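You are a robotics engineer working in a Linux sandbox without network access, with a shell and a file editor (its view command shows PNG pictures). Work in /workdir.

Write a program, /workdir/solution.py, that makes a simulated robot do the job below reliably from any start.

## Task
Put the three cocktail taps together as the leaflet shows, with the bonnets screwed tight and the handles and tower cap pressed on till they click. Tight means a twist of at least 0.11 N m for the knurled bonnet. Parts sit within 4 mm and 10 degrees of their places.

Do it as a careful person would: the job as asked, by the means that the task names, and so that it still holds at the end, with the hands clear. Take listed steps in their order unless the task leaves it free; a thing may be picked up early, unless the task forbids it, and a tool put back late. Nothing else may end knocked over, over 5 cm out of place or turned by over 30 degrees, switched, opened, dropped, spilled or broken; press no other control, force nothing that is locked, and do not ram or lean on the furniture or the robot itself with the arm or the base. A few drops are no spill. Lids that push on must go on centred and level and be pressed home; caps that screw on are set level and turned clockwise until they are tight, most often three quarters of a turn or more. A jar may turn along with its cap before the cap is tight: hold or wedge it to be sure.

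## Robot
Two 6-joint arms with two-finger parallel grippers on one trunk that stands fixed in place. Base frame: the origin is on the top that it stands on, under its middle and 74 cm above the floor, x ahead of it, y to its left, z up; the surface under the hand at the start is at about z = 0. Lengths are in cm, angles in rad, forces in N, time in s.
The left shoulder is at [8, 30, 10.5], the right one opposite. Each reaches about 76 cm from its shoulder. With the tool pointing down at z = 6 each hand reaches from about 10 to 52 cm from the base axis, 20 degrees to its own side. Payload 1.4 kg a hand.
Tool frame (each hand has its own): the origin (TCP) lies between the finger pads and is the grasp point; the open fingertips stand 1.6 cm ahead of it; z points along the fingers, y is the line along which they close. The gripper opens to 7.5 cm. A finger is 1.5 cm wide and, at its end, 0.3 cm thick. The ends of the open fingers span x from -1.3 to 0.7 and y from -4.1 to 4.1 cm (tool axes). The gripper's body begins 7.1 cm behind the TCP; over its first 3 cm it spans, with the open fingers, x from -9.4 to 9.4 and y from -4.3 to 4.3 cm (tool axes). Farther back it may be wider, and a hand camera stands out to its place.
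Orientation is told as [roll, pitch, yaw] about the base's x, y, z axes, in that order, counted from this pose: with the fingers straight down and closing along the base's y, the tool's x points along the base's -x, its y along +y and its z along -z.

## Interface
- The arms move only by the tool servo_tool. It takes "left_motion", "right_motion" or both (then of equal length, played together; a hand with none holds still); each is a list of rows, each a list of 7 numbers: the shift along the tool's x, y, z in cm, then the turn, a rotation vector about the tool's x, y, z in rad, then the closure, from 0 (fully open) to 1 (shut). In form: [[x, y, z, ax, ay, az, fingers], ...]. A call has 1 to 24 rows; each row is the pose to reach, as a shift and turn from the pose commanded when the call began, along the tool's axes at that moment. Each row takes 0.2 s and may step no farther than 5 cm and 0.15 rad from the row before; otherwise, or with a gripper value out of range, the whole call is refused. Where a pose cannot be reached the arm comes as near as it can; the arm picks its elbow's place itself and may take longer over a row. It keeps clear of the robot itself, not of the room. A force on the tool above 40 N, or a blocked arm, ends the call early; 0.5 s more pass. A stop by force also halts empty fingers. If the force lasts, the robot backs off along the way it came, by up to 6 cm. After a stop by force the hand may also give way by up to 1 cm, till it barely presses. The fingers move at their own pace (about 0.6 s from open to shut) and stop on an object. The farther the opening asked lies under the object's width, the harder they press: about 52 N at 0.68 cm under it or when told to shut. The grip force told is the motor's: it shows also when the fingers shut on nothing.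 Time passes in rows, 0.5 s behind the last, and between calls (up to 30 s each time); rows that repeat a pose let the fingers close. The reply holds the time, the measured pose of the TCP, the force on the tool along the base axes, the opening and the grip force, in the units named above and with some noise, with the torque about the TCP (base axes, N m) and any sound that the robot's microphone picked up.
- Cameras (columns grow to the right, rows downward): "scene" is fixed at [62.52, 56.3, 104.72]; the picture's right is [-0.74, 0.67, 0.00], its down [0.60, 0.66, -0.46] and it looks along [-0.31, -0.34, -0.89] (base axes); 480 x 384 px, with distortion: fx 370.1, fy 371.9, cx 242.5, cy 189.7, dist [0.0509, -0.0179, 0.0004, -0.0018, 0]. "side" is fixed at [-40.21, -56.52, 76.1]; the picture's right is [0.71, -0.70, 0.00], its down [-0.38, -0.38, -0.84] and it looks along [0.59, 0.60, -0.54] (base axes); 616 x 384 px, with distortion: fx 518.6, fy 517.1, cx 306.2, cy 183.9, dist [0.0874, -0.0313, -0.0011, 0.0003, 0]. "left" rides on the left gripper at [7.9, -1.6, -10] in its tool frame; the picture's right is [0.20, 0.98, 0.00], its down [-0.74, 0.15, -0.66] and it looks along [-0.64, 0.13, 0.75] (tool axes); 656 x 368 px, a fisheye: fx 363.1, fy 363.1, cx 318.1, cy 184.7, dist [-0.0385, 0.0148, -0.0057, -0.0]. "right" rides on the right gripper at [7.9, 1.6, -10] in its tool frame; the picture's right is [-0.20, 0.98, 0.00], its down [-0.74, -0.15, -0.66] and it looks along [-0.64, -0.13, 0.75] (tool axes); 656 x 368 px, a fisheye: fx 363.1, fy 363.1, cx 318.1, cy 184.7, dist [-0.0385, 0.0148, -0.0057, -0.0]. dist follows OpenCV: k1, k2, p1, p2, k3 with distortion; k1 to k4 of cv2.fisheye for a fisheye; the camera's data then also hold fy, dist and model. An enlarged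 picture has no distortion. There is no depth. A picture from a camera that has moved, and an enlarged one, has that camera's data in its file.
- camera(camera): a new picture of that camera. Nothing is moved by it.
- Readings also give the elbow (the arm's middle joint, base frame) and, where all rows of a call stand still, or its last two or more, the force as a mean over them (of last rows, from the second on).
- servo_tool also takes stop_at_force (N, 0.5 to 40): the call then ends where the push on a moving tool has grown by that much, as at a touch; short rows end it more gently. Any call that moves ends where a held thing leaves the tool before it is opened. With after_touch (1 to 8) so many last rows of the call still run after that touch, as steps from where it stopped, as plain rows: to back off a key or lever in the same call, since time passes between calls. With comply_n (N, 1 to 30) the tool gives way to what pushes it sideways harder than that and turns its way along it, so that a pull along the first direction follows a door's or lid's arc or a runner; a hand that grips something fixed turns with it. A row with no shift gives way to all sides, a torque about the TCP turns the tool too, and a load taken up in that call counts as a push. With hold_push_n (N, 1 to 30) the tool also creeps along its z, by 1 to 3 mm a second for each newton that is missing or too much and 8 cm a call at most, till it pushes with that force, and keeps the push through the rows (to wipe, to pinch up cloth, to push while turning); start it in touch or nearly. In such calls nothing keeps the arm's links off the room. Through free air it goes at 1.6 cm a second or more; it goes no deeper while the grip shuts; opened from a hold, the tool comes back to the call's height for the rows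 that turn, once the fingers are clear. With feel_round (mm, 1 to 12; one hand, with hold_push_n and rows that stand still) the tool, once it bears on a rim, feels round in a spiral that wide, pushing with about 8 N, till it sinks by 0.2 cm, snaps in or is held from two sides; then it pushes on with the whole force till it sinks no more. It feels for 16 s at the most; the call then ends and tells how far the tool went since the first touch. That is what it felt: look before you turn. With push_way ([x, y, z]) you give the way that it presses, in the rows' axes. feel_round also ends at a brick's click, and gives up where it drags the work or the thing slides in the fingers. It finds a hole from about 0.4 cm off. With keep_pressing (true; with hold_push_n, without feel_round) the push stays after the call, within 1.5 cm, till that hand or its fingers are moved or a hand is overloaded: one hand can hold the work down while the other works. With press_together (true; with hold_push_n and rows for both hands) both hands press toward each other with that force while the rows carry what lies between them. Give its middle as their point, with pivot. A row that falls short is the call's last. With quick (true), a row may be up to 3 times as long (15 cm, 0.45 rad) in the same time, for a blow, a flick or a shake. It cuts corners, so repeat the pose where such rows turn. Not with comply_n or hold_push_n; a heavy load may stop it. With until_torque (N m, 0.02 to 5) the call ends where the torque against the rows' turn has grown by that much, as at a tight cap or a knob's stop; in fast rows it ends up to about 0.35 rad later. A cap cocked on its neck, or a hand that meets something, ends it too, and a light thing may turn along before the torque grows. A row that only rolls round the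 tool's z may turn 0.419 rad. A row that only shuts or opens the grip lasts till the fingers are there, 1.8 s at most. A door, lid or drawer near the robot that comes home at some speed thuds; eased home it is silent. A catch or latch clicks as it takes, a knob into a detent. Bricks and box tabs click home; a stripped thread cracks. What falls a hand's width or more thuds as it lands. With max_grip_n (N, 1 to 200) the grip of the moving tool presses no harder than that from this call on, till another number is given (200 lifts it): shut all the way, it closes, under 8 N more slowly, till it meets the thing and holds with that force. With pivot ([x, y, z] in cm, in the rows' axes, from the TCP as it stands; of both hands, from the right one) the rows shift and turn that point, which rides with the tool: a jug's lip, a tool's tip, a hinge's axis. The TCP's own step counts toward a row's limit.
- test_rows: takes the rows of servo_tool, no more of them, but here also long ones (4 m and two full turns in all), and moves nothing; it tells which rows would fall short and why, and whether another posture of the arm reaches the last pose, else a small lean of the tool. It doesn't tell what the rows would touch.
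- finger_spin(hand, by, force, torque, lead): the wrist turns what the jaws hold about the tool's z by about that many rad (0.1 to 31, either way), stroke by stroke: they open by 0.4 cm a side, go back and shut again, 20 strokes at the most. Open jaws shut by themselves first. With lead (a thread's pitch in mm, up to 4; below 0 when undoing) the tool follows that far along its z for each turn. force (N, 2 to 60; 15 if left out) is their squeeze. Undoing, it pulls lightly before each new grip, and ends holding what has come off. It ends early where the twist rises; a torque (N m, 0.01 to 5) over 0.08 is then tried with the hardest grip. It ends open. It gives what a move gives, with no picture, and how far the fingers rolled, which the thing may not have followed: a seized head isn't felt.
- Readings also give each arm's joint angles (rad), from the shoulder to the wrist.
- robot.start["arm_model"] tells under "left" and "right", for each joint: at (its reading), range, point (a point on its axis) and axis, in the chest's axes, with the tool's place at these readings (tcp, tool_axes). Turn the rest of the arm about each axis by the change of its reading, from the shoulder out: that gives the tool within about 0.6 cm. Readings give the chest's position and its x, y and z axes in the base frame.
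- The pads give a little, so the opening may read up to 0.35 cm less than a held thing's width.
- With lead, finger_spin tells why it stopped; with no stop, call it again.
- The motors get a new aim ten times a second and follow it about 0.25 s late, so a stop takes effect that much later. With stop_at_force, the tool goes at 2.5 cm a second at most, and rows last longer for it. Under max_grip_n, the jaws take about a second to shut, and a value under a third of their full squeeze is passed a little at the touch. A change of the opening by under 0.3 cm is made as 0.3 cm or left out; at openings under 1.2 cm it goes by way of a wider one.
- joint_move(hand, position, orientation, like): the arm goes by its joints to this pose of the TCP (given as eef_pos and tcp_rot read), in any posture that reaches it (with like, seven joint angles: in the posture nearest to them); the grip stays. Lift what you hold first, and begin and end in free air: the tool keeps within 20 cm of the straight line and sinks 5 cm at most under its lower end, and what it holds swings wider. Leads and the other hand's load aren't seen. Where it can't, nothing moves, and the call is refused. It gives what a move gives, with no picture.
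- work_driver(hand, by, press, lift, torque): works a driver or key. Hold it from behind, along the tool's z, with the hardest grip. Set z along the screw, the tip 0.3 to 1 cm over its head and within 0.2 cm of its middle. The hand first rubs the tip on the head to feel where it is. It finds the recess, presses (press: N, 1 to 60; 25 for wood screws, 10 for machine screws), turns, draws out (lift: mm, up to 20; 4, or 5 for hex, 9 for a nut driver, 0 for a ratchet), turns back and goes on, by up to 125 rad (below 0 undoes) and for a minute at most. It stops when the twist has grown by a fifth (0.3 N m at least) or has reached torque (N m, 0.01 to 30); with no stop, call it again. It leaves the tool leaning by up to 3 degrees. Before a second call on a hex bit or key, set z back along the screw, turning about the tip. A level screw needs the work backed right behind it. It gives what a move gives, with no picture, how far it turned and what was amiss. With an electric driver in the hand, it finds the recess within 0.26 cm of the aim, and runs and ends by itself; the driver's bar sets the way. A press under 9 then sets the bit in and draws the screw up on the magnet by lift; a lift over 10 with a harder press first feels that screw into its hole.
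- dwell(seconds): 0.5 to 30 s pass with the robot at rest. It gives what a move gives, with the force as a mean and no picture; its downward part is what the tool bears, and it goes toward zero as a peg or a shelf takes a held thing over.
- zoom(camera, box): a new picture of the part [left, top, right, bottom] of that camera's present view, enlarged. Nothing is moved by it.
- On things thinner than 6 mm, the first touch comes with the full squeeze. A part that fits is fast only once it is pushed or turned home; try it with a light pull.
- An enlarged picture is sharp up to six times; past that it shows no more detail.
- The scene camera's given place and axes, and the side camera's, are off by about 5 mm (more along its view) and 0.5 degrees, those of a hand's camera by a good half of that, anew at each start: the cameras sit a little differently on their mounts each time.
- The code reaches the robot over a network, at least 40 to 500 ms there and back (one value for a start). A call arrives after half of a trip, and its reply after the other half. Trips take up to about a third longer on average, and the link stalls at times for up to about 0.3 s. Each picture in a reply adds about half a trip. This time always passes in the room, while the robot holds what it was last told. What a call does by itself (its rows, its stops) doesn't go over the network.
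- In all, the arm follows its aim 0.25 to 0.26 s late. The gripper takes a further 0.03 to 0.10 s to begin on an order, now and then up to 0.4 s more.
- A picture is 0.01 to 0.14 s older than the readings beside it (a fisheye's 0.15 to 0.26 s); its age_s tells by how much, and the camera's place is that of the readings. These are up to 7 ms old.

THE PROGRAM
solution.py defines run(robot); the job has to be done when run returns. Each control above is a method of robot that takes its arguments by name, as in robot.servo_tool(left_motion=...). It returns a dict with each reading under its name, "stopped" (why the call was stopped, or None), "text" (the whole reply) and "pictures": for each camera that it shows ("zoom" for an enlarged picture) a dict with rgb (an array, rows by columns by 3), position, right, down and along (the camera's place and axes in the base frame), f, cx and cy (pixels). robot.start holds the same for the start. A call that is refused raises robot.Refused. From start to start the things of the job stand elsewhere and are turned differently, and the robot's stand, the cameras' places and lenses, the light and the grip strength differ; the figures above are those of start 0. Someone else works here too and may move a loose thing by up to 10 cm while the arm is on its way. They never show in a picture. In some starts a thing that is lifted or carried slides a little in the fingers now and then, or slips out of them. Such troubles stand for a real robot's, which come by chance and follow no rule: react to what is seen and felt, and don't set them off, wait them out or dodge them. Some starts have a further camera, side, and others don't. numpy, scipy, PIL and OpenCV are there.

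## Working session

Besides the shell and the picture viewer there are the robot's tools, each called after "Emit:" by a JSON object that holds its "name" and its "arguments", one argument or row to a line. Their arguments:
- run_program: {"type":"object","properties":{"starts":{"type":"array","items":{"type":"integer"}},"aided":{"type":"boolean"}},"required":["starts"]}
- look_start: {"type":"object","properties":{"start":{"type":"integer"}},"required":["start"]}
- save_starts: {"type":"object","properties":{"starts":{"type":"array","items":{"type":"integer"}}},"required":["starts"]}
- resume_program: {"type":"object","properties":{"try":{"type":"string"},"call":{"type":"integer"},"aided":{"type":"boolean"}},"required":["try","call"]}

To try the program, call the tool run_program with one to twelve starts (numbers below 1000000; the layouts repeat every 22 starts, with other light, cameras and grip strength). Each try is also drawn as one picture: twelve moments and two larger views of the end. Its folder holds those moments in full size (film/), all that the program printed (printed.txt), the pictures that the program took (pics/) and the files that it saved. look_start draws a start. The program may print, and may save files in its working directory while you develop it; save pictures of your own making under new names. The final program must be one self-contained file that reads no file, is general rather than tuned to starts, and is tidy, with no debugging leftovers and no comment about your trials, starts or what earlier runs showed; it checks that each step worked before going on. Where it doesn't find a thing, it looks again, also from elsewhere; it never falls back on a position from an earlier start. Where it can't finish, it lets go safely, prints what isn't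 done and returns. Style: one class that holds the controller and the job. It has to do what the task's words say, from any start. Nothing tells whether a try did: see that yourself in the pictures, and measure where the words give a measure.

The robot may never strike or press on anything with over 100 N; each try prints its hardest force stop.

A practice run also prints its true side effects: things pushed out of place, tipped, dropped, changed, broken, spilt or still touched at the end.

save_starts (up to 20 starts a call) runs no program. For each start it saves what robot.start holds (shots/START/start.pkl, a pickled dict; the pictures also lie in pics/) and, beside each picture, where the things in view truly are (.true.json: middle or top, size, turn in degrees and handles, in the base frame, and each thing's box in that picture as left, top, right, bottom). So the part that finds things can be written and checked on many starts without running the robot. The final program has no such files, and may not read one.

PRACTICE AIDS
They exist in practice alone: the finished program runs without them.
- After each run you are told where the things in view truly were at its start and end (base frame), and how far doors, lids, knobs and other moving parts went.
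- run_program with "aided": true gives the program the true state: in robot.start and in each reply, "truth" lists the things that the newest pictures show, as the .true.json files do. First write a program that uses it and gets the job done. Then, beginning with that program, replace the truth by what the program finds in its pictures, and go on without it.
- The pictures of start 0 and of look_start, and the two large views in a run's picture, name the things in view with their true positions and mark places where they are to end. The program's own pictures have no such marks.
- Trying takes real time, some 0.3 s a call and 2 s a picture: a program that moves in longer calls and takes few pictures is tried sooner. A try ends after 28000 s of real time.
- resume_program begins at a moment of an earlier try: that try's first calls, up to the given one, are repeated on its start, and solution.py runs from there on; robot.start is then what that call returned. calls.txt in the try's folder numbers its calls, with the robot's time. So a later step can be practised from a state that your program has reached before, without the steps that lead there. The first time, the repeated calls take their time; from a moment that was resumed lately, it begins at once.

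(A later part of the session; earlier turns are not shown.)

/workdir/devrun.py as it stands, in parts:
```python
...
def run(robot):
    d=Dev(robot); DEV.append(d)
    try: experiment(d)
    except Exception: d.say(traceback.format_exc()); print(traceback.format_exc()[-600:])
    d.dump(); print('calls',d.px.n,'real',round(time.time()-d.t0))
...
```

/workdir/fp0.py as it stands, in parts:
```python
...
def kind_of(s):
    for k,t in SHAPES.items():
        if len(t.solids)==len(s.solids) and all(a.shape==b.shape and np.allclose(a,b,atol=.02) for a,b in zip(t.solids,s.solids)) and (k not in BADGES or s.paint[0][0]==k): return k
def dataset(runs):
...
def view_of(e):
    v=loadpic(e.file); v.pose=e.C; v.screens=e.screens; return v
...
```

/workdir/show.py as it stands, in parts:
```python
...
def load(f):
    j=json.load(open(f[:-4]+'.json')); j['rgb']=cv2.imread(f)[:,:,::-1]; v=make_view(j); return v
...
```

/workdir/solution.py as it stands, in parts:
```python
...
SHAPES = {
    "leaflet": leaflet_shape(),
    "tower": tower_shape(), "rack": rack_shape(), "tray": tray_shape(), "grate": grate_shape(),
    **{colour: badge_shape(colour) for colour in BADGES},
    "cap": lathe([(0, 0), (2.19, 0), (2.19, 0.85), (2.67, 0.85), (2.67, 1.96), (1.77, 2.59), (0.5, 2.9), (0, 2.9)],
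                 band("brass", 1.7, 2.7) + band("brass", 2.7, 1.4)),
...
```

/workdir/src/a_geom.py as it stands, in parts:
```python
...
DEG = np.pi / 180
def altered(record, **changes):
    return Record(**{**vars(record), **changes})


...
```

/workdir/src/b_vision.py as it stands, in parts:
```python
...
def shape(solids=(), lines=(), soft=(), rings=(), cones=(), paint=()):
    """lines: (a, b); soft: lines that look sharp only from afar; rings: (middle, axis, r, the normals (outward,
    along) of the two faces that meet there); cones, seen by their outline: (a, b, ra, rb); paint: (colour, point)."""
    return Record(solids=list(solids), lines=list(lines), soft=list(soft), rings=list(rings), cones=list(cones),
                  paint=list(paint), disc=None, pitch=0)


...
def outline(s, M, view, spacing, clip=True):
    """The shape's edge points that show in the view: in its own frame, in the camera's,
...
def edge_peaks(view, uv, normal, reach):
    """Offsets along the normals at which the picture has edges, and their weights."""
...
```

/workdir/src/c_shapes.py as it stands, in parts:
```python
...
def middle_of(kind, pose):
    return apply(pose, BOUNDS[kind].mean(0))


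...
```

View /workdir/view/a.png

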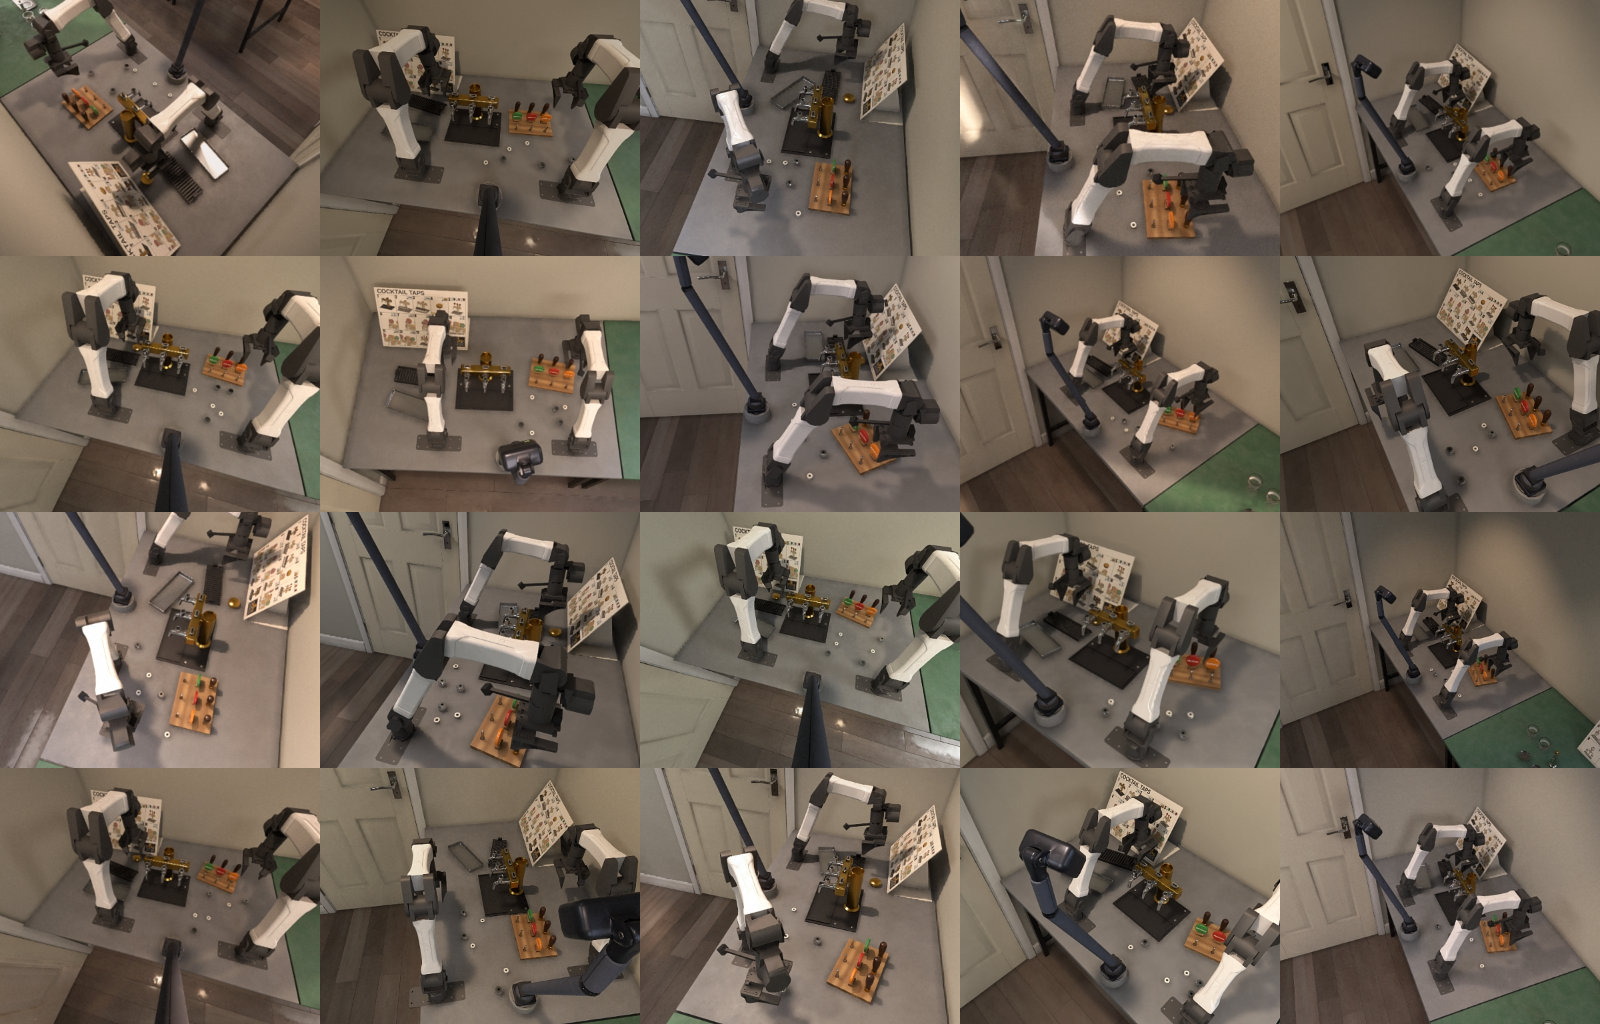

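```bash
cd /workdir; sed -i 's/atol=.02/atol=.06/' fp0.py; OMP_NUM_THREADS=1 python3 fp0.py; cat > fp1.py <<'EOF'
from fp0 import *
D=pickle.load(open('fp.pkl','rb'))
def found(view,uv,normal,width=.9,reach=4):
    off,w=edge_peaks(view,uv,normal,reach); t=(w*np.exp(-.5*(off/width)**2)).sum(1); return t/(t+.15)
def feats(e):
    v=view_of(e); s=SHAPES[e.kind]; P,Q,uv,nr=outline(s,e.M,v,5)
    if len(P)<12: return None
    f=found(v,uv,nr); t=nr[:,::-1]*[1,-1]; sc=v.f/norm(Q.mean(0)); A=(uv[None]-uv[:,None]); along=(A*t[:,None]).sum(2)
    g=[found(v,uv+t*d[:,None],nr,1.5) for d in (along.max(1)+.3*sc,along.min(1)-.3*sc)]
    cont=np.maximum(*g); both=np.minimum(*g)
    whole=len(outline(s,e.M,altered(v,screens=[]),5,clip=False)[0])
    m=np.zeros(v.rgb.shape[:2],np.uint8); cv2.fillConvexPoly(m,cv2.convexHull(uv.astype(np.int32)),1); m=cv2.erode(m,np.ones((5,5)))
    L=v.rgb.mean(2); ins=L[m>0] if m.any() else L.ravel()
    return dict(match=f.mean(),novel=(f*(1-cont)).mean(),nov2=(f*(1-both)).mean(),share=len(P)/whole,lo=np.percentile(ins,20),mid=np.median(ins),hi=np.percentile(ins,90),bg=np.median(L))
for k in sys.argv[1:]:
    rows=[(e,feats(e)) for e in D if e.kind==k]; rows=[(e,f) for e,f in rows if f and (f['match']>.45 or e.d<1.5)]
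    rows.sort(key=lambda r:-r[1]['novel']); print(k,len(rows))
    for i,(e,f) in enumerate(rows):
        if e.d<1.5 and (e.M[2,2]<.9 or f['novel']<.5) or e.d>=1.5 and sum(r[0].d>=1.5 for r in rows[:i])<16: print(' ','T' if e.d<1.5 else '-',e.run[-2:],e.n,e.cam[:2],middle_of(k,e.M).round(0),int(np.arccos(e.M[2,2])/DEG),*['%s %.2f'%(a,b) if b<2 else '%s %d'%(a,b) for a,b in f.items()])
EOF
OMP_NUM_THREADS=1 python3 fp1.py bonnet bush
```

```text
tray 0 0
grate 0 0
cap 63 11
lever 0 0
bush 212 36
bonnet 170 7
handle 12 8
red 26 26
orange 14 11
green 36 36
bonnet 113
  - 88 1387 ri [ -7. -42.   1.] 0 match 0.69 novel 0.68 nov2 0.69 share 1.00 lo 56 mid 82 hi 133 bg 93
  - 92 796 le [-21. -33.   1.] 0 match 0.65 novel 0.61 nov2 0.65 share 1.00 lo 50 mid 72 hi 108 bg 106
  - 88 1577 sc [-25.   0.   2.] 91 match 0.57 novel 0.51 nov2 0.53 share 1.00 lo 29 mid 52 hi 111 bg 96
  T 88 678 le [ -9. -26.   1.] 0 match 0.64 novel 0.43 nov2 0.56 share 1.00 lo 63 mid 96 hi 136 bg 85
  T 88 725 le [-24. -33.   1.] 0 match 0.64 novel 0.40 nov2 0.55 share 1.00 lo 33 mid 79 hi 111 bg 91
  - 88 1661 ri [-14.   2.   4.] 89 match 0.60 novel 0.27 nov2 0.53 share 1.00 lo 23 mid 42 hi 48 bg 46
  - 88 1451 ri [-11. -11.   4.] 70 match 0.54 novel 0.26 nov2 0.41 share 0.93 lo 27 mid 51 hi 56 bg 52
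  - 88 1606 le [-10.  12.   4.] 92 match 0.52 novel 0.26 nov2 0.46 share 0.90 lo 27 mid 47 hi 95 bg 56
  - 88 714 le [-15. -10.   4.] 73 match 0.55 novel 0.26 nov2 0.43 share 0.96 lo 23 mid 37 hi 49 bg 70
  - 88 1401 ri [ -9. -11.   4.] 90 match 0.59 novel 0.26 nov2 0.52 share 0.60 lo 29 mid 66 hi 71 bg 107
  - 88 694 le [-16. -13.   2.] 94 match 0.51 novel 0.26 nov2 0.45 share 0.76 lo 30 mid 49 hi 61 bg 86
  - 88 1436 ri [ -9. -11.   4.] 93 match 0.63 novel 0.26 nov2 0.63 share 1.00 lo 34 mid 61 hi 69 bg 46
  - 88 1666 sc [-16.  12.   2.] 93 match 0.69 novel 0.25 nov2 0.47 share 0.89 lo 30 mid 38 hi 45 bg 90
  - 88 1619 le [-11.  12.   2.] 88 match 0.64 novel 0.25 nov2 0.39 share 0.27 lo 11 mid 16 hi 39 bg 39
  - 88 1649 ri [-13.  -8.   5.] 85 match 0.59 novel 0.24 nov2 0.51 share 1.00 lo 35 mid 45 hi 70 bg 49
  - 88 1573 le [-13.  10.   4.] 85 match 0.51 novel 0.23 nov2 0.37 share 0.92 lo 16 mid 25 hi 51 bg 61
  - 88 693 le [-10. -12.   4.] 27 match 0.49 novel 0.22 nov2 0.38 share 0.81 lo 29 mid 55 hi 110 bg 52
  - 88 1529 le [-16. -12.   1.] 82 match 0.61 novel 0.22 nov2 0.54 share 0.80 lo 43 mid 87 hi 97 bg 131
bush 171
  T 92 730 le [-14. -17.   3.] 156 match 0.73 novel 0.73 nov2 0.73 share 1.00 lo 77 mid 234 hi 236 bg 124
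  T 92 1245 ri [ 6. -9.  1.] 89 match 0.76 novel 0.73 nov2 0.76 share 1.00 lo 174 mid 204 hi 223 bg 102
  - 92 741 ri [-13. -39.   3.] 149 match 0.70 novel 0.70 nov2 0.70 share 1.00 lo 91 mid 229 hi 245 bg 139
  T 92 1251 ri [ 5. -9.  1.] 88 match 0.72 novel 0.69 nov2 0.72 share 1.00 lo 130 mid 167 hi 203 bg 63
  T 92 1261 ri [  7. -11.   1.] 88 match 0.68 novel 0.67 nov2 0.68 share 1.00 lo 159 mid 211 hi 234 bg 109
  T 92 1228 ri [ 8. -6.  1.] 87 match 0.75 novel 0.66 nov2 0.75 share 0.85 lo 191 mid 225 hi 238 bg 61
  T 92 1230 ri [ 8. -6.  1.] 87 match 0.73 novel 0.65 nov2 0.71 share 0.75 lo 72 mid 113 hi 235 bg 114
  T 92 1248 ri [ 6. -9.  1.] 89 match 0.68 novel 0.65 nov2 0.68 share 1.00 lo 76 mid 125 hi 209 bg 93
  T 92 1141 ri [ 0. -5.  2.] 88 match 0.79 novel 0.64 nov2 0.75 share 1.00 lo 89 mid 116 hi 151 bg 46
  T 92 1263 ri [  7. -11.   1.] 89 match 0.70 novel 0.64 nov2 0.70 share 1.00 lo 124 mid 195 hi 222 bg 98
  T 92 1233 ri [ 8. -6.  1.] 88 match 0.68 novel 0.63 nov2 0.68 share 1.00 lo 107 mid 178 hi 243 bg 116
  T 92 1203 ri [ 8. -6.  2.] 84 match 0.61 novel 0.61 nov2 0.61 share 1.00 lo 162 mid 193 hi 210 bg 100
  T 92 1171 ri [ 0. -6.  1.] 87 match 0.76 novel 0.54 nov2 0.70 share 0.95 lo 96 mid 113 hi 149 bg 42
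  T 92 1144 ri [ 0. -5.  2.] 89 match 0.71 novel 0.53 nov2 0.69 share 1.00 lo 152 mid 182 hi 196 bg 43
  T 92 1186 ri [ 3. -3.  1.] 0 match 0.72 novel 0.48 nov2 0.67 share 1.00 lo 97 mid 114 hi 168 bg 52
  T 92 1183 ri [ 3. -3.  1.] 0 match 0.74 novel 0.48 nov2 0.68 share 1.00 lo 36 mid 134 hi 183 bg 57
  T 92 1189 ri [ 3. -3.  1.] 0 match 0.70 novel 0.47 nov2 0.65 share 1.00 lo 96 mid 104 hi 150 bg 60
  T 88 623 le [-28. -15.   1.] 0 match 0.73 novel 0.44 nov2 0.64 share 1.00 lo 60 mid 92 hi 175 bg 93
  T 92 1266 ri [  7. -11.   1.] 90 match 0.81 novel 0.42 nov2 0.61 share 0.35 lo 81 mid 86 hi 222 bg 54
  - 88 1108 le [-39.  13.   1.] 90 match 0.51 novel 0.35 nov2 0.51 share 1.00 lo 47 mid 48 hi 51 bg 90
  - 88 1284 si [30.  4.  1.] 20 match 0.52 novel 0.34 nov2 0.52 share 0.54 lo 193 mid 194 hi 195 bg 100
  - 88 1288 si [30.  4.  1.] 20 match 0.52 novel 0.33 nov2 0.52 share 0.54 lo 193 mid 194 hi 195 bg 100
  - 88 1355 ri [-15. -25.   1.] 38 match 0.56 novel 0.33 nov2 0.56 share 1.00 lo 94 mid 124 hi 244 bg 115
  - 88 1331 ri [-6. -0.  2.] 0 match 0.55 novel 0.28 nov2 0.38 share 0.38 lo 92 mid 112 hi 124 bg 47
  - 88 1114 ri [-11.   2.   4.] 46 match 0.56 novel 0.27 nov2 0.40 share 1.00 lo 27 mid 44 hi 64 bg 63
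  - 88 1113 ri [-11.   5.   4.] 46 match 0.58 novel 0.26 nov2 0.41 share 1.00 lo 23 mid 36 hi 56 bg 54
  - 92 1212 ri [-6. -8.  3.] 1 match 0.55 novel 0.24 nov2 0.49 share 0.43 lo 102 mid 129 hi 136 bg 50
  - 88 1259 le [17. 46.  1.] 21 match 0.53 novel 0.24 nov2 0.42 share 0.48 lo 68 mid 81 hi 94 bg 91
  - 88 1257 sc [16. 46.  1.] 21 match 0.60 novel 0.23 nov2 0.48 share 0.73 lo 160 mid 162 hi 165 bg 89
  - 88 1246 sc [16. 46.  1.] 21 match 0.56 novel 0.23 nov2 0.44 share 0.80 lo 157 mid 159 hi 162 bg 89
  - 88 1256 sc [13. 42.  1.] 91 match 0.58 novel 0.22 nov2 0.49 share 0.68 lo 72 mid 78 hi 83 bg 90
  - 88 1145 le [-11.  -2.   4.] 79 match 0.54 novel 0.22 nov2 0.34 share 1.00 lo 27 mid 50 hi 53 bg 57
  - 88 1151 sc [16. 46.  1.] 21 match 0.56 novel 0.22 nov2 0.47 share 0.80 lo 156 mid 159 hi 161 bg 90
  - 88 1158 le [15. 38.  1.] 83 match 0.61 novel 0.21 nov2 0.40 share 1.00 lo 100 mid 126 hi 189 bg 105
```

```bash
cd /workdir; sed -i 's/atol=.06/atol=.15/' fp0.py; OMP_NUM_THREADS=1 python3 fp0.py | grep lever; OMP_NUM_THREADS=1 python3 fp1.py lever handle cap | cut -c1-130; OMP_NUM_THREADS=1 python3 fp1.py red green orange | awk '$9<0.55 || $11<0.55' | cut -c1-130 | tail -12;  python3 show.py r040_start88 c4 w400 1576-1580 
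```

```text
lever 66 46
lever 59
  T 88 923 ri [-29. -19.   1.] 93 match 0.69 novel 0.69 nov2 0.69 share 1.00 lo 88 mid 96 hi 250 bg 135
  T 88 925 ri [-29. -19.   1.] 92 match 0.64 novel 0.63 nov2 0.64 share 1.00 lo 87 mid 100 hi 193 bg 139
  T 92 1044 ri [  1. -14.   1.] 95 match 0.65 novel 0.61 nov2 0.65 share 1.00 lo 70 mid 90 hi 111 bg 101
  T 92 1101 ri [ -2. -17.   1.] 93 match 0.63 novel 0.61 nov2 0.63 share 1.00 lo 71 mid 84 hi 125 bg 105
  T 92 1047 ri [  1. -14.   1.] 94 match 0.69 novel 0.60 nov2 0.69 share 1.00 lo 72 mid 88 hi 114 bg 82
  T 92 1077 ri [  1. -14.   1.] 94 match 0.69 novel 0.59 nov2 0.69 share 1.00 lo 70 mid 89 hi 115 bg 81
  T 92 951 ri [ -4. -16.   1.] 95 match 0.64 novel 0.57 nov2 0.64 share 1.00 lo 76 mid 87 hi 149 bg 100
  T 92 975 ri [ -5. -16.   0.] 94 match 0.65 novel 0.57 nov2 0.64 share 1.00 lo 51 mid 66 hi 84 bg 66
  T 92 1012 ri [  1. -14.   0.] 95 match 0.62 novel 0.57 nov2 0.62 share 1.00 lo 76 mid 88 hi 107 bg 73
  T 92 1104 ri [ -2. -17.   0.] 94 match 0.64 novel 0.57 nov2 0.63 share 1.00 lo 67 mid 81 hi 100 bg 83
  T 92 990 ri [  1. -14.   0.] 95 match 0.64 novel 0.56 nov2 0.64 share 1.00 lo 73 mid 91 hi 112 bg 100
  T 92 1022 ri [  1. -15.   0.] 95 match 0.60 novel 0.55 nov2 0.60 share 1.00 lo 66 mid 86 hi 103 bg 100
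  T 92 1009 ri [  1. -15.   1.] 95 match 0.65 novel 0.55 nov2 0.65 share 1.00 lo 79 mid 92 hi 116 bg 108
  T 92 1028 ri [  1. -14.   1.] 94 match 0.69 novel 0.55 nov2 0.69 share 1.00 lo 67 mid 82 hi 107 bg 74
  T 92 1063 ri [  1. -14.   0.] 94 match 0.68 novel 0.55 nov2 0.64 share 1.00 lo 65 mid 80 hi 105 bg 71
  T 92 988 ri [  1. -15.   0.] 94 match 0.67 novel 0.54 nov2 0.67 share 1.00 lo 63 mid 88 hi 111 bg 107
  T 92 1039 ri [  1. -14.   0.] 94 match 0.60 novel 0.54 nov2 0.60 share 1.00 lo 54 mid 86 hi 172 bg 116
  T 92 1074 ri [  1. -14.   0.] 94 match 0.64 novel 0.54 nov2 0.61 share 1.00 lo 49 mid 85 hi 164 bg 87
  T 92 993 ri [  1. -14.   1.] 94 match 0.63 novel 0.53 nov2 0.59 share 0.91 lo 52 mid 75 hi 97 bg 59
  T 92 1072 ri [  1. -15.   1.] 95 match 0.59 novel 0.53 nov2 0.59 share 1.00 lo 70 mid 92 hi 110 bg 91
  T 92 1099 ri [ -2. -17.   0.] 94 match 0.57 novel 0.52 nov2 0.56 share 0.80 lo 48 mid 81 hi 101 bg 47
  T 92 1007 ri [  1. -15.   0.] 95 match 0.59 novel 0.52 nov2 0.59 share 1.00 lo 74 mid 96 hi 115 bg 105
  T 92 1057 ri [  1. -15.   0.] 95 match 0.59 novel 0.52 nov2 0.59 share 1.00 lo 77 mid 95 hi 113 bg 122
  T 92 949 ri [ -4. -16.   1.] 94 match 0.55 novel 0.50 nov2 0.55 share 1.00 lo 79 mid 90 hi 218 bg 110
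  T 92 1042 ri [  1. -14.   1.] 94 match 0.55 novel 0.50 nov2 0.55 share 1.00 lo 64 mid 86 hi 104 bg 104
  T 92 954 ri [ -6. -38.   3.] 0 match 0.62 novel 0.49 nov2 0.61 share 0.79 lo 78 mid 88 hi 104 bg 99
  T 88 970 ri [-23. -16.   2.] 0 match 0.49 novel 0.49 nov2 0.49 share 1.00 lo 75 mid 82 hi 94 bg 115
  T 92 1060 ri [  1. -14.   1.] 93 match 0.65 novel 0.48 nov2 0.62 share 1.00 lo 65 mid 86 hi 111 bg 90
  T 92 1037 ri [  1. -14.   1.] 95 match 0.61 novel 0.48 nov2 0.61 share 1.00 lo 71 mid 92 hi 111 bg 111
  T 92 1025 ri [  1. -14.   1.] 95 match 0.60 novel 0.47 nov2 0.55 share 1.00 lo 61 mid 77 hi 96 bg 76
  T 88 581 le [  0. -21.   3.] 0 match 0.65 novel 0.37 nov2 0.59 share 0.80 lo 59 mid 68 hi 90 bg 76
  T 88 931 le [-29. -19.   1.] 94 match 0.67 novel 0.34 nov2 0.60 share 1.00 lo 68 mid 87 hi 229 bg 121
  T 88 600 le [  1. -28.   3.] 0 match 0.60 novel 0.28 nov2 0.45 share 0.76 lo 65 mid 81 hi 106 bg 94
  - 92 1093 ri [ -8. -11.   3.] 85 match 0.56 novel 0.28 nov2 0.55 share 0.88 lo 13 mid 29 hi 85 bg 50
  - 92 1088 ri [-8. -8.  4.] 48 match 0.50 novel 0.26 nov2 0.46 share 0.69 lo 12 mid 33 hi 99 bg 59
  - 88 594 le [-7. -8.  3.] 95 match 0.65 novel 0.20 nov2 0.54 share 1.00 lo 16 mid 21 hi 84 bg 58
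  - 88 962 ri [-17. -11.   3.] 88 match 0.54 novel 0.19 nov2 0.54 share 0.87 lo 10 mid 29 hi 58 bg 66
  - 88 944 le [-17. -12.   4.] 87 match 0.60 novel 0.17 nov2 0.48 share 1.00 lo 29 mid 46 hi 78 bg 101
  - 88 917 ri [-8. -7.  3.] 93 match 0.48 novel 0.17 nov2 0.39 share 0.68 lo 31 mid 49 hi 116 bg 50
  - 88 946 le [-17. -11.   4.] 86 match 0.49 novel 0.16 nov2 0.43 share 1.00 lo 26 mid 36 hi 82 bg 76
  - 92 1096 ri [ -8. -11.   3.] 77 match 0.46 novel 0.16 nov2 0.40 share 0.97 lo 14 mid 40 hi 122 bg 59
  - 88 911 ri [-8.  3.  3.] 85 match 0.52 novel 0.14 nov2 0.31 share 0.49 lo 43 mid 77 hi 130 bg 58
  - 92 1002 ri [ -8. -12.   3.] 3 match 0.56 novel 0.14 nov2 0.38 share 0.73 lo 29 mid 60 hi 98 bg 83
  - 88 952 ri [-17. -11.   4.] 87 match 0.50 novel 0.14 nov2 0.49 share 1.00 lo 31 mid 40 hi 75 bg 65
  - 88 597 le [-7. -7.  2.] 95 match 0.46 novel 0.12 nov2 0.20 share 0.59 lo 40 mid 54 hi 172 bg 59
  - 88 916 ri [-17.  -3.   1.] 50 match 0.48 novel 0.11 nov2 0.19 share 0.77 lo 41 mid 55 hi 94 bg 101
handle 12
  T 92 891 ri [ 11. -13.   1.] 87 match 0.76 novel 0.74 nov2 0.76 share 1.00 lo 37 mid 45 hi 71 bg 116
  T 92 894 ri [ 11. -13.   1.] 87 match 0.80 novel 0.74 nov2 0.80 share 1.00 lo 30 mid 37 hi 64 bg 106
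  - 92 1488 ri [  5. -39.   6.] 0 match 0.81 novel 0.72 nov2 0.80 share 1.00 lo 25 mid 30 hi 64 bg 114
  - 92 1501 ri [  5. -18.   2.] 100 match 0.82 novel 0.66 nov2 0.81 share 1.00 lo 44 mid 53 hi 87 bg 121
  - 92 1506 ri [  5. -18.   2.] 99 match 0.80 novel 0.66 nov2 0.80 share 1.00 lo 32 mid 43 hi 74 bg 77
  - 92 1503 ri [  5. -18.   2.] 100 match 0.79 novel 0.64 nov2 0.79 share 1.00 lo 30 mid 43 hi 70 bg 89
  T 88 833 ri [  3. -15.   1.] 85 match 0.77 novel 0.63 nov2 0.76 share 0.88 lo 30 mid 46 hi 76 bg 92
  T 88 829 le [  3. -15.   1.] 85 match 0.71 novel 0.49 nov2 0.64 share 0.96 lo 35 mid 42 hi 74 bg 80
  T 88 816 le [ 11. -20.   5.] 0 match 0.77 novel 0.46 nov2 0.73 share 0.89 lo 21 mid 27 hi 50 bg 93
  T 88 839 le [ 11. -27.   5.] 0 match 0.79 novel 0.42 nov2 0.74 share 0.89 lo 18 mid 23 hi 48 bg 99
cap 51
  T 92 297 le [32. 15.  1.] 175 match 0.72 novel 0.65 nov2 0.72 share 0.74 lo 27 mid 32 hi 53 bg 97
  T 92 292 le [32. 15.  1.] 175 match 0.69 novel 0.62 nov2 0.68 share 0.93 lo 20 mid 23 hi 47 bg 59
  T 92 294 le [32. 15.  1.] 174 match 0.69 novel 0.61 nov2 0.69 share 0.91 lo 14 mid 24 hi 41 bg 49
  T 92 303 le [32. 15.  1.] 176 match 0.61 novel 0.57 nov2 0.61 share 0.64 lo 29 mid 48 hi 51 bg 52
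  T 88 252 le [ 8. 20.  1.] 0 match 0.77 novel 0.48 nov2 0.67 share 1.00 lo 51 mid 70 hi 105 bg 79
  T 88 268 le [ 2. 16.  2.] 0 match 0.77 novel 0.48 nov2 0.66 share 1.00 lo 52 mid 71 hi 104 bg 73
  - 92 314 si [16. 38.  3.] 88 match 0.64 novel 0.37 nov2 0.42 share 0.71 lo 92 mid 157 hi 191 bg 120
  - 92 306 sc [31. 14.  3.] 86 match 0.77 novel 0.32 nov2 0.66 share 0.25 lo 21 mid 33 hi 52 bg 111
  - 92 357 le [-3. 43.  3.] 87 match 0.53 novel 0.31 nov2 0.53 share 0.61 lo 57 mid 58 hi 87 bg 73
  - 92 388 si [ 1. 11.  2.] 8 match 0.47 novel 0.30 nov2 0.45 share 1.00 lo 18 mid 21 hi 67 bg 109
  - 92 311 sc [31. 14.  3.] 86 match 0.76 novel 0.27 nov2 0.60 share 0.25 lo 21 mid 32 hi 52 bg 111
  T 92 317 le [31. 15.  2.] 85 match 0.30 novel 0.26 nov2 0.30 share 0.80 lo 25 mid 29 hi 49 bg 87
  T 92 300 le [31. 15.  2.] 89 match 0.28 novel 0.25 nov2 0.28 share 0.72 lo 34 mid 35 hi 51 bg 118
  - 92 374 si [16. 29.  3.] 90 match 0.74 novel 0.24 nov2 0.41 share 0.47 lo 74 mid 91 hi 198 bg 122
  - 92 385 sc [ 1. 10.  4.] 103 match 0.51 novel 0.20 nov2 0.39 share 0.87 lo 21 mid 23 hi 82 bg 88
  - 92 387 si [16. 29.  3.] 90 match 0.74 novel 0.20 nov2 0.45 share 0.46 lo 71 mid 86 hi 184 bg 116
  - 92 347 le [-13.  11.   5.] 90 match 0.48 novel 0.19 nov2 0.37 share 1.00 lo 27 mid 56 hi 74 bg 79
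  - 92 277 le [-10.  11.   4.] 89 match 0.69 novel 0.18 nov2 0.39 share 0.91 lo 35 mid 82 hi 132 bg 83
  - 92 346 le [-13.  11.   4.] 88 match 0.65 novel 0.17 nov2 0.42 share 1.00 lo 27 mid 61 hi 82 bg 81
  - 92 309 si [14. 31.  3.] 90 match 0.63 novel 0.16 nov2 0.56 share 0.93 lo 91 mid 102 hi 190 bg 119
  - 92 282 le [-9.  4.  5.] 89 match 0.62 novel 0.16 nov2 0.23 share 0.59 lo 48 mid 83 hi 249 bg 56
  - 92 367 si [-10.  11.   5.] 17 match 0.64 novel 0.15 nov2 0.35 share 1.00 lo 14 mid 46 hi 82 bg 115
  - 92 376 sc [ -1. -22.   3.] 88 match 0.48 novel 0.15 nov2 0.36 share 0.84 lo 64 mid 94 hi 112 bg 108
  - 92 363 sc [-12.  11.   6.] 103 match 0.69 novel 0.14 nov2 0.20 share 1.00 lo 12 mid 44 hi 54 bg 76
red 26
green 36
orange 14
```

View /workdir/view/a.png

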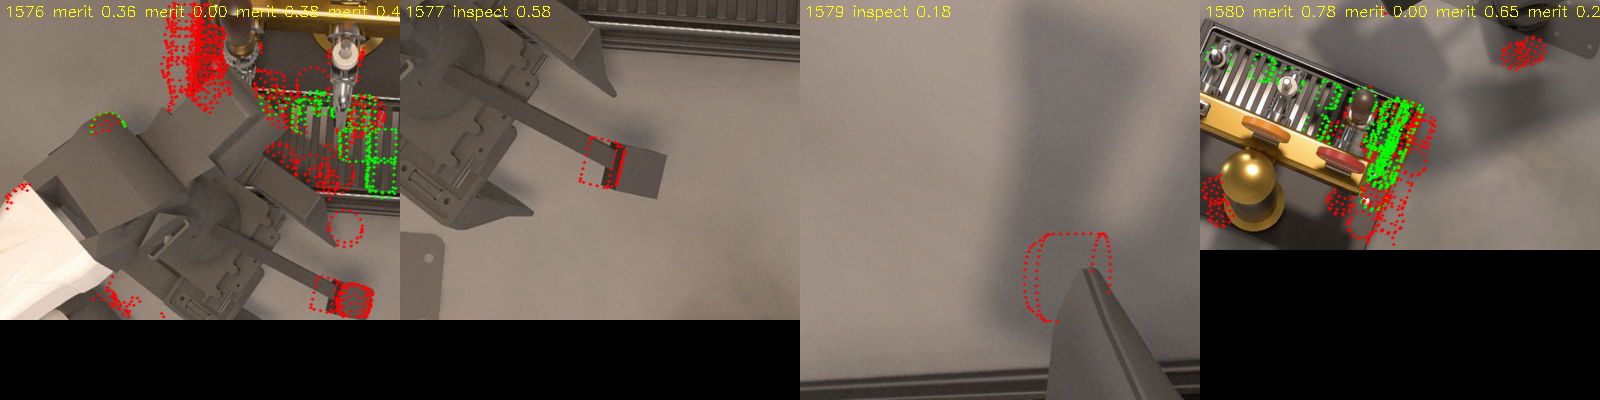

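```bash
cd /workdir && ls && wc -l src/*.py && cat params.json && cat build.py && cat ed.py
```

```text
a.txt
b.txt
build.py
chk1.py
cl.py
col.py
dev.py
devrun.py
e1.py
ed.py
f1.py
f2.py
f3.py
f4.py
f5.py
fp.pkl
fp0.py
fp1.py
g1.py
g2.py
h1.py
h2.py
insp.py
k1.py
k2.py
kin.py
lg.sh
lib0.py
mk.sh
old
p1.pkl
p1.py
p2.pkl
p2.py
p2open.pkl
p2true.pkl
p3.py
p4.py
params.json
pics
q1.py
q2.py
r1.py
r2.py
r3.py
r4.py
refine.py
runs
shots
show.py
sl.pkl
sl0.py
sl1.py
solution.py
sp.py
src
st4.py
start0
study.py
study2.py
study3.py
sv.py
sv_leaflet,rack_19.pkl
sv_tray,grate,cap,bonnet,bush_20.pkl
svs.py
t1.pkl
t1.py
t2.pkl
t2.py
t3.py
t3_3.pkl
t3_6.pkl
t4.py
t5.py
t6.py
t7.py
tile.py
tl.py
tower.py
towers.pkl
view
vis.py
x1.py
x10.py
x2.py
x3.py
x4.py
x5.py
x6.py
x7.py
x8.py
x9.py
   255 src/a_geom.py
   317 src/b_vision.py
   259 src/c_shapes.py
   255 src/d_motion.py
   133 src/e_look.py
   206 src/e_more.py
   487 src/f_work.py
   154 src/g_job.py
  2066 total
{"t0x": 0.5417, "t0z": 1.5317999999999998, "b0x": -0.633, "b0z": 1.4764, "a0x": 0.5823999999999999, "a0y": 0.2748, "a0z": 1.6021999999999998, "a1x": 0.5969, "a1y": 0.7706, "a1z": -1.1898, "a2x": 0.6053, "a2y": 2.0352, "a2z": -4.2201, "b1x": -1.2809, "b1y": -0.0145, "b1z": 0.6727000000000001, "b2x": -4.2947, "b2y": 0.1674, "b2z": -2.7293000000000003, "sp": 7.8, "fx": -10.027, "fz": 19.4, "fro": 0.999, "fri": 0.667, "sx": -4.795, "sz": 19.999, "sw": 0.685, "sl": 1.381, "hw": 0.272, "hl": 0.916, "colz": 19.965, "cr": 2.577, "cri": 2.218, "bx0": -6.561, "bx1": -3.041, "by": 10.753, "bz0": 14.701, "bz1": 18.513, "br": 0.414, "px0": -17.2755, "px1": 3.7035, "py": 13.5372, "pz": 0.372, "wx0": -4.7223, "wx1": 2.1508, "wy": 11.5453, "wz": 0.6, "wr": 0.48, "fr": 3.4433, "footz": 1.0556, "az": 16.4, "ar": 1.1, "seatx": -12.1, "seata":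 4.68, "seatb": 12.1867, "seatz": 1.2237, "sp0x": -12.6455, "sp1x": -13.0275, "sp0r": 0.507, "sp1r": 0.4601, "dr": 2.478, "dt": 0.3093, "dz": 4.0188, "tabw": 0.88, "tabt": 0.2, "tabb": 0.8, "tabz": 0, "rx0": 7.5, "rx1": 7.5, "ry": 10.5, "rx2": 7.5, "rx3": 7.5, "ry2": 10.5, "holdz": 2.7, "traya": 4.5, "trayb": 12, "trayc": 4.249, "trayd": 11.7839, "trayz": 0.1389, "ga": 4.05, "gb": 11.5, "gh": 1.5, "gta": 1.18, "gtb": 0.52, "gtz": 3.17, "gty": 11.0, "c0r": 2.195, "c0z": 0.8469, "c1r": 2.665, "c1z": 1.9551, "c2r": 1.775, "c2z": 2.5909, "c3z": 2.9, "l0r": 0.55, "l1r": 0.6549, "l1z": 0.1, "l2z": 1.1886, "l2r": 0.4032, "l3z": 1.5549, "l4z": 4.4844, "l3r": 0.2769, "ur": 0.935, "uz": 0.96, "ur2": 0.896, "uz0": 1.0003, "uh": 0.492, "nr": 1.427, "nz": 1.7136, "nr2": 1.088, "nz0": 0.05, "nh": 0.46, "h0r": 0.8874, "h0z": 1.5321, "h1r": 0.7447, "h2r": 0.9976, "h2z": 3.8, "h3r": 1.1841, "h3z": 4.9236, "h4r": 1.176, "h4z": 7.394, "h5r": 0.8787, "pz0": 0, "pr": 0.2599, "uH": 1.0, "gs": 10.57, "gw": 0.28, "rima": 4.49, "rimb": 11.99, "trayl": 0.18, "h5z": 7.9689, "ur3": 0.935}import sys,re,json,glob
par=json.load(open('/workdir/params.json'))
src=''.join(open(f).read() for f in sorted(glob.glob('/workdir/src/*.py')))
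src=re.sub(r'\$(\w+)',lambda m:repr(round(float(par[m.group(1)]),2)),src)
for f in sys.argv[1:]: src+='\n'+open('/workdir/'+f).read()
open('/workdir/solution.py','w').write(src); compile(src,'solution.py','exec'); print(src.count('\n'),'lines')
def sub(f,*pairs):
    f='/workdir/'+f; s=open(f).read()
    for a,b in pairs:
        assert s.count(a)==1,(a,s.count(a)); s=s.replace(a,b)
    open(f,'w').write(s)
def swap(f,start,end,new):
    f='/workdir/'+f; s=open(f).read(); assert s.count(start)==1,(start,s.count(start)); i=s.index(start); j=s.index(end,i+len(start)) if end else len(s)
    open(f,'w').write(s[:i]+new+s[j:])
```

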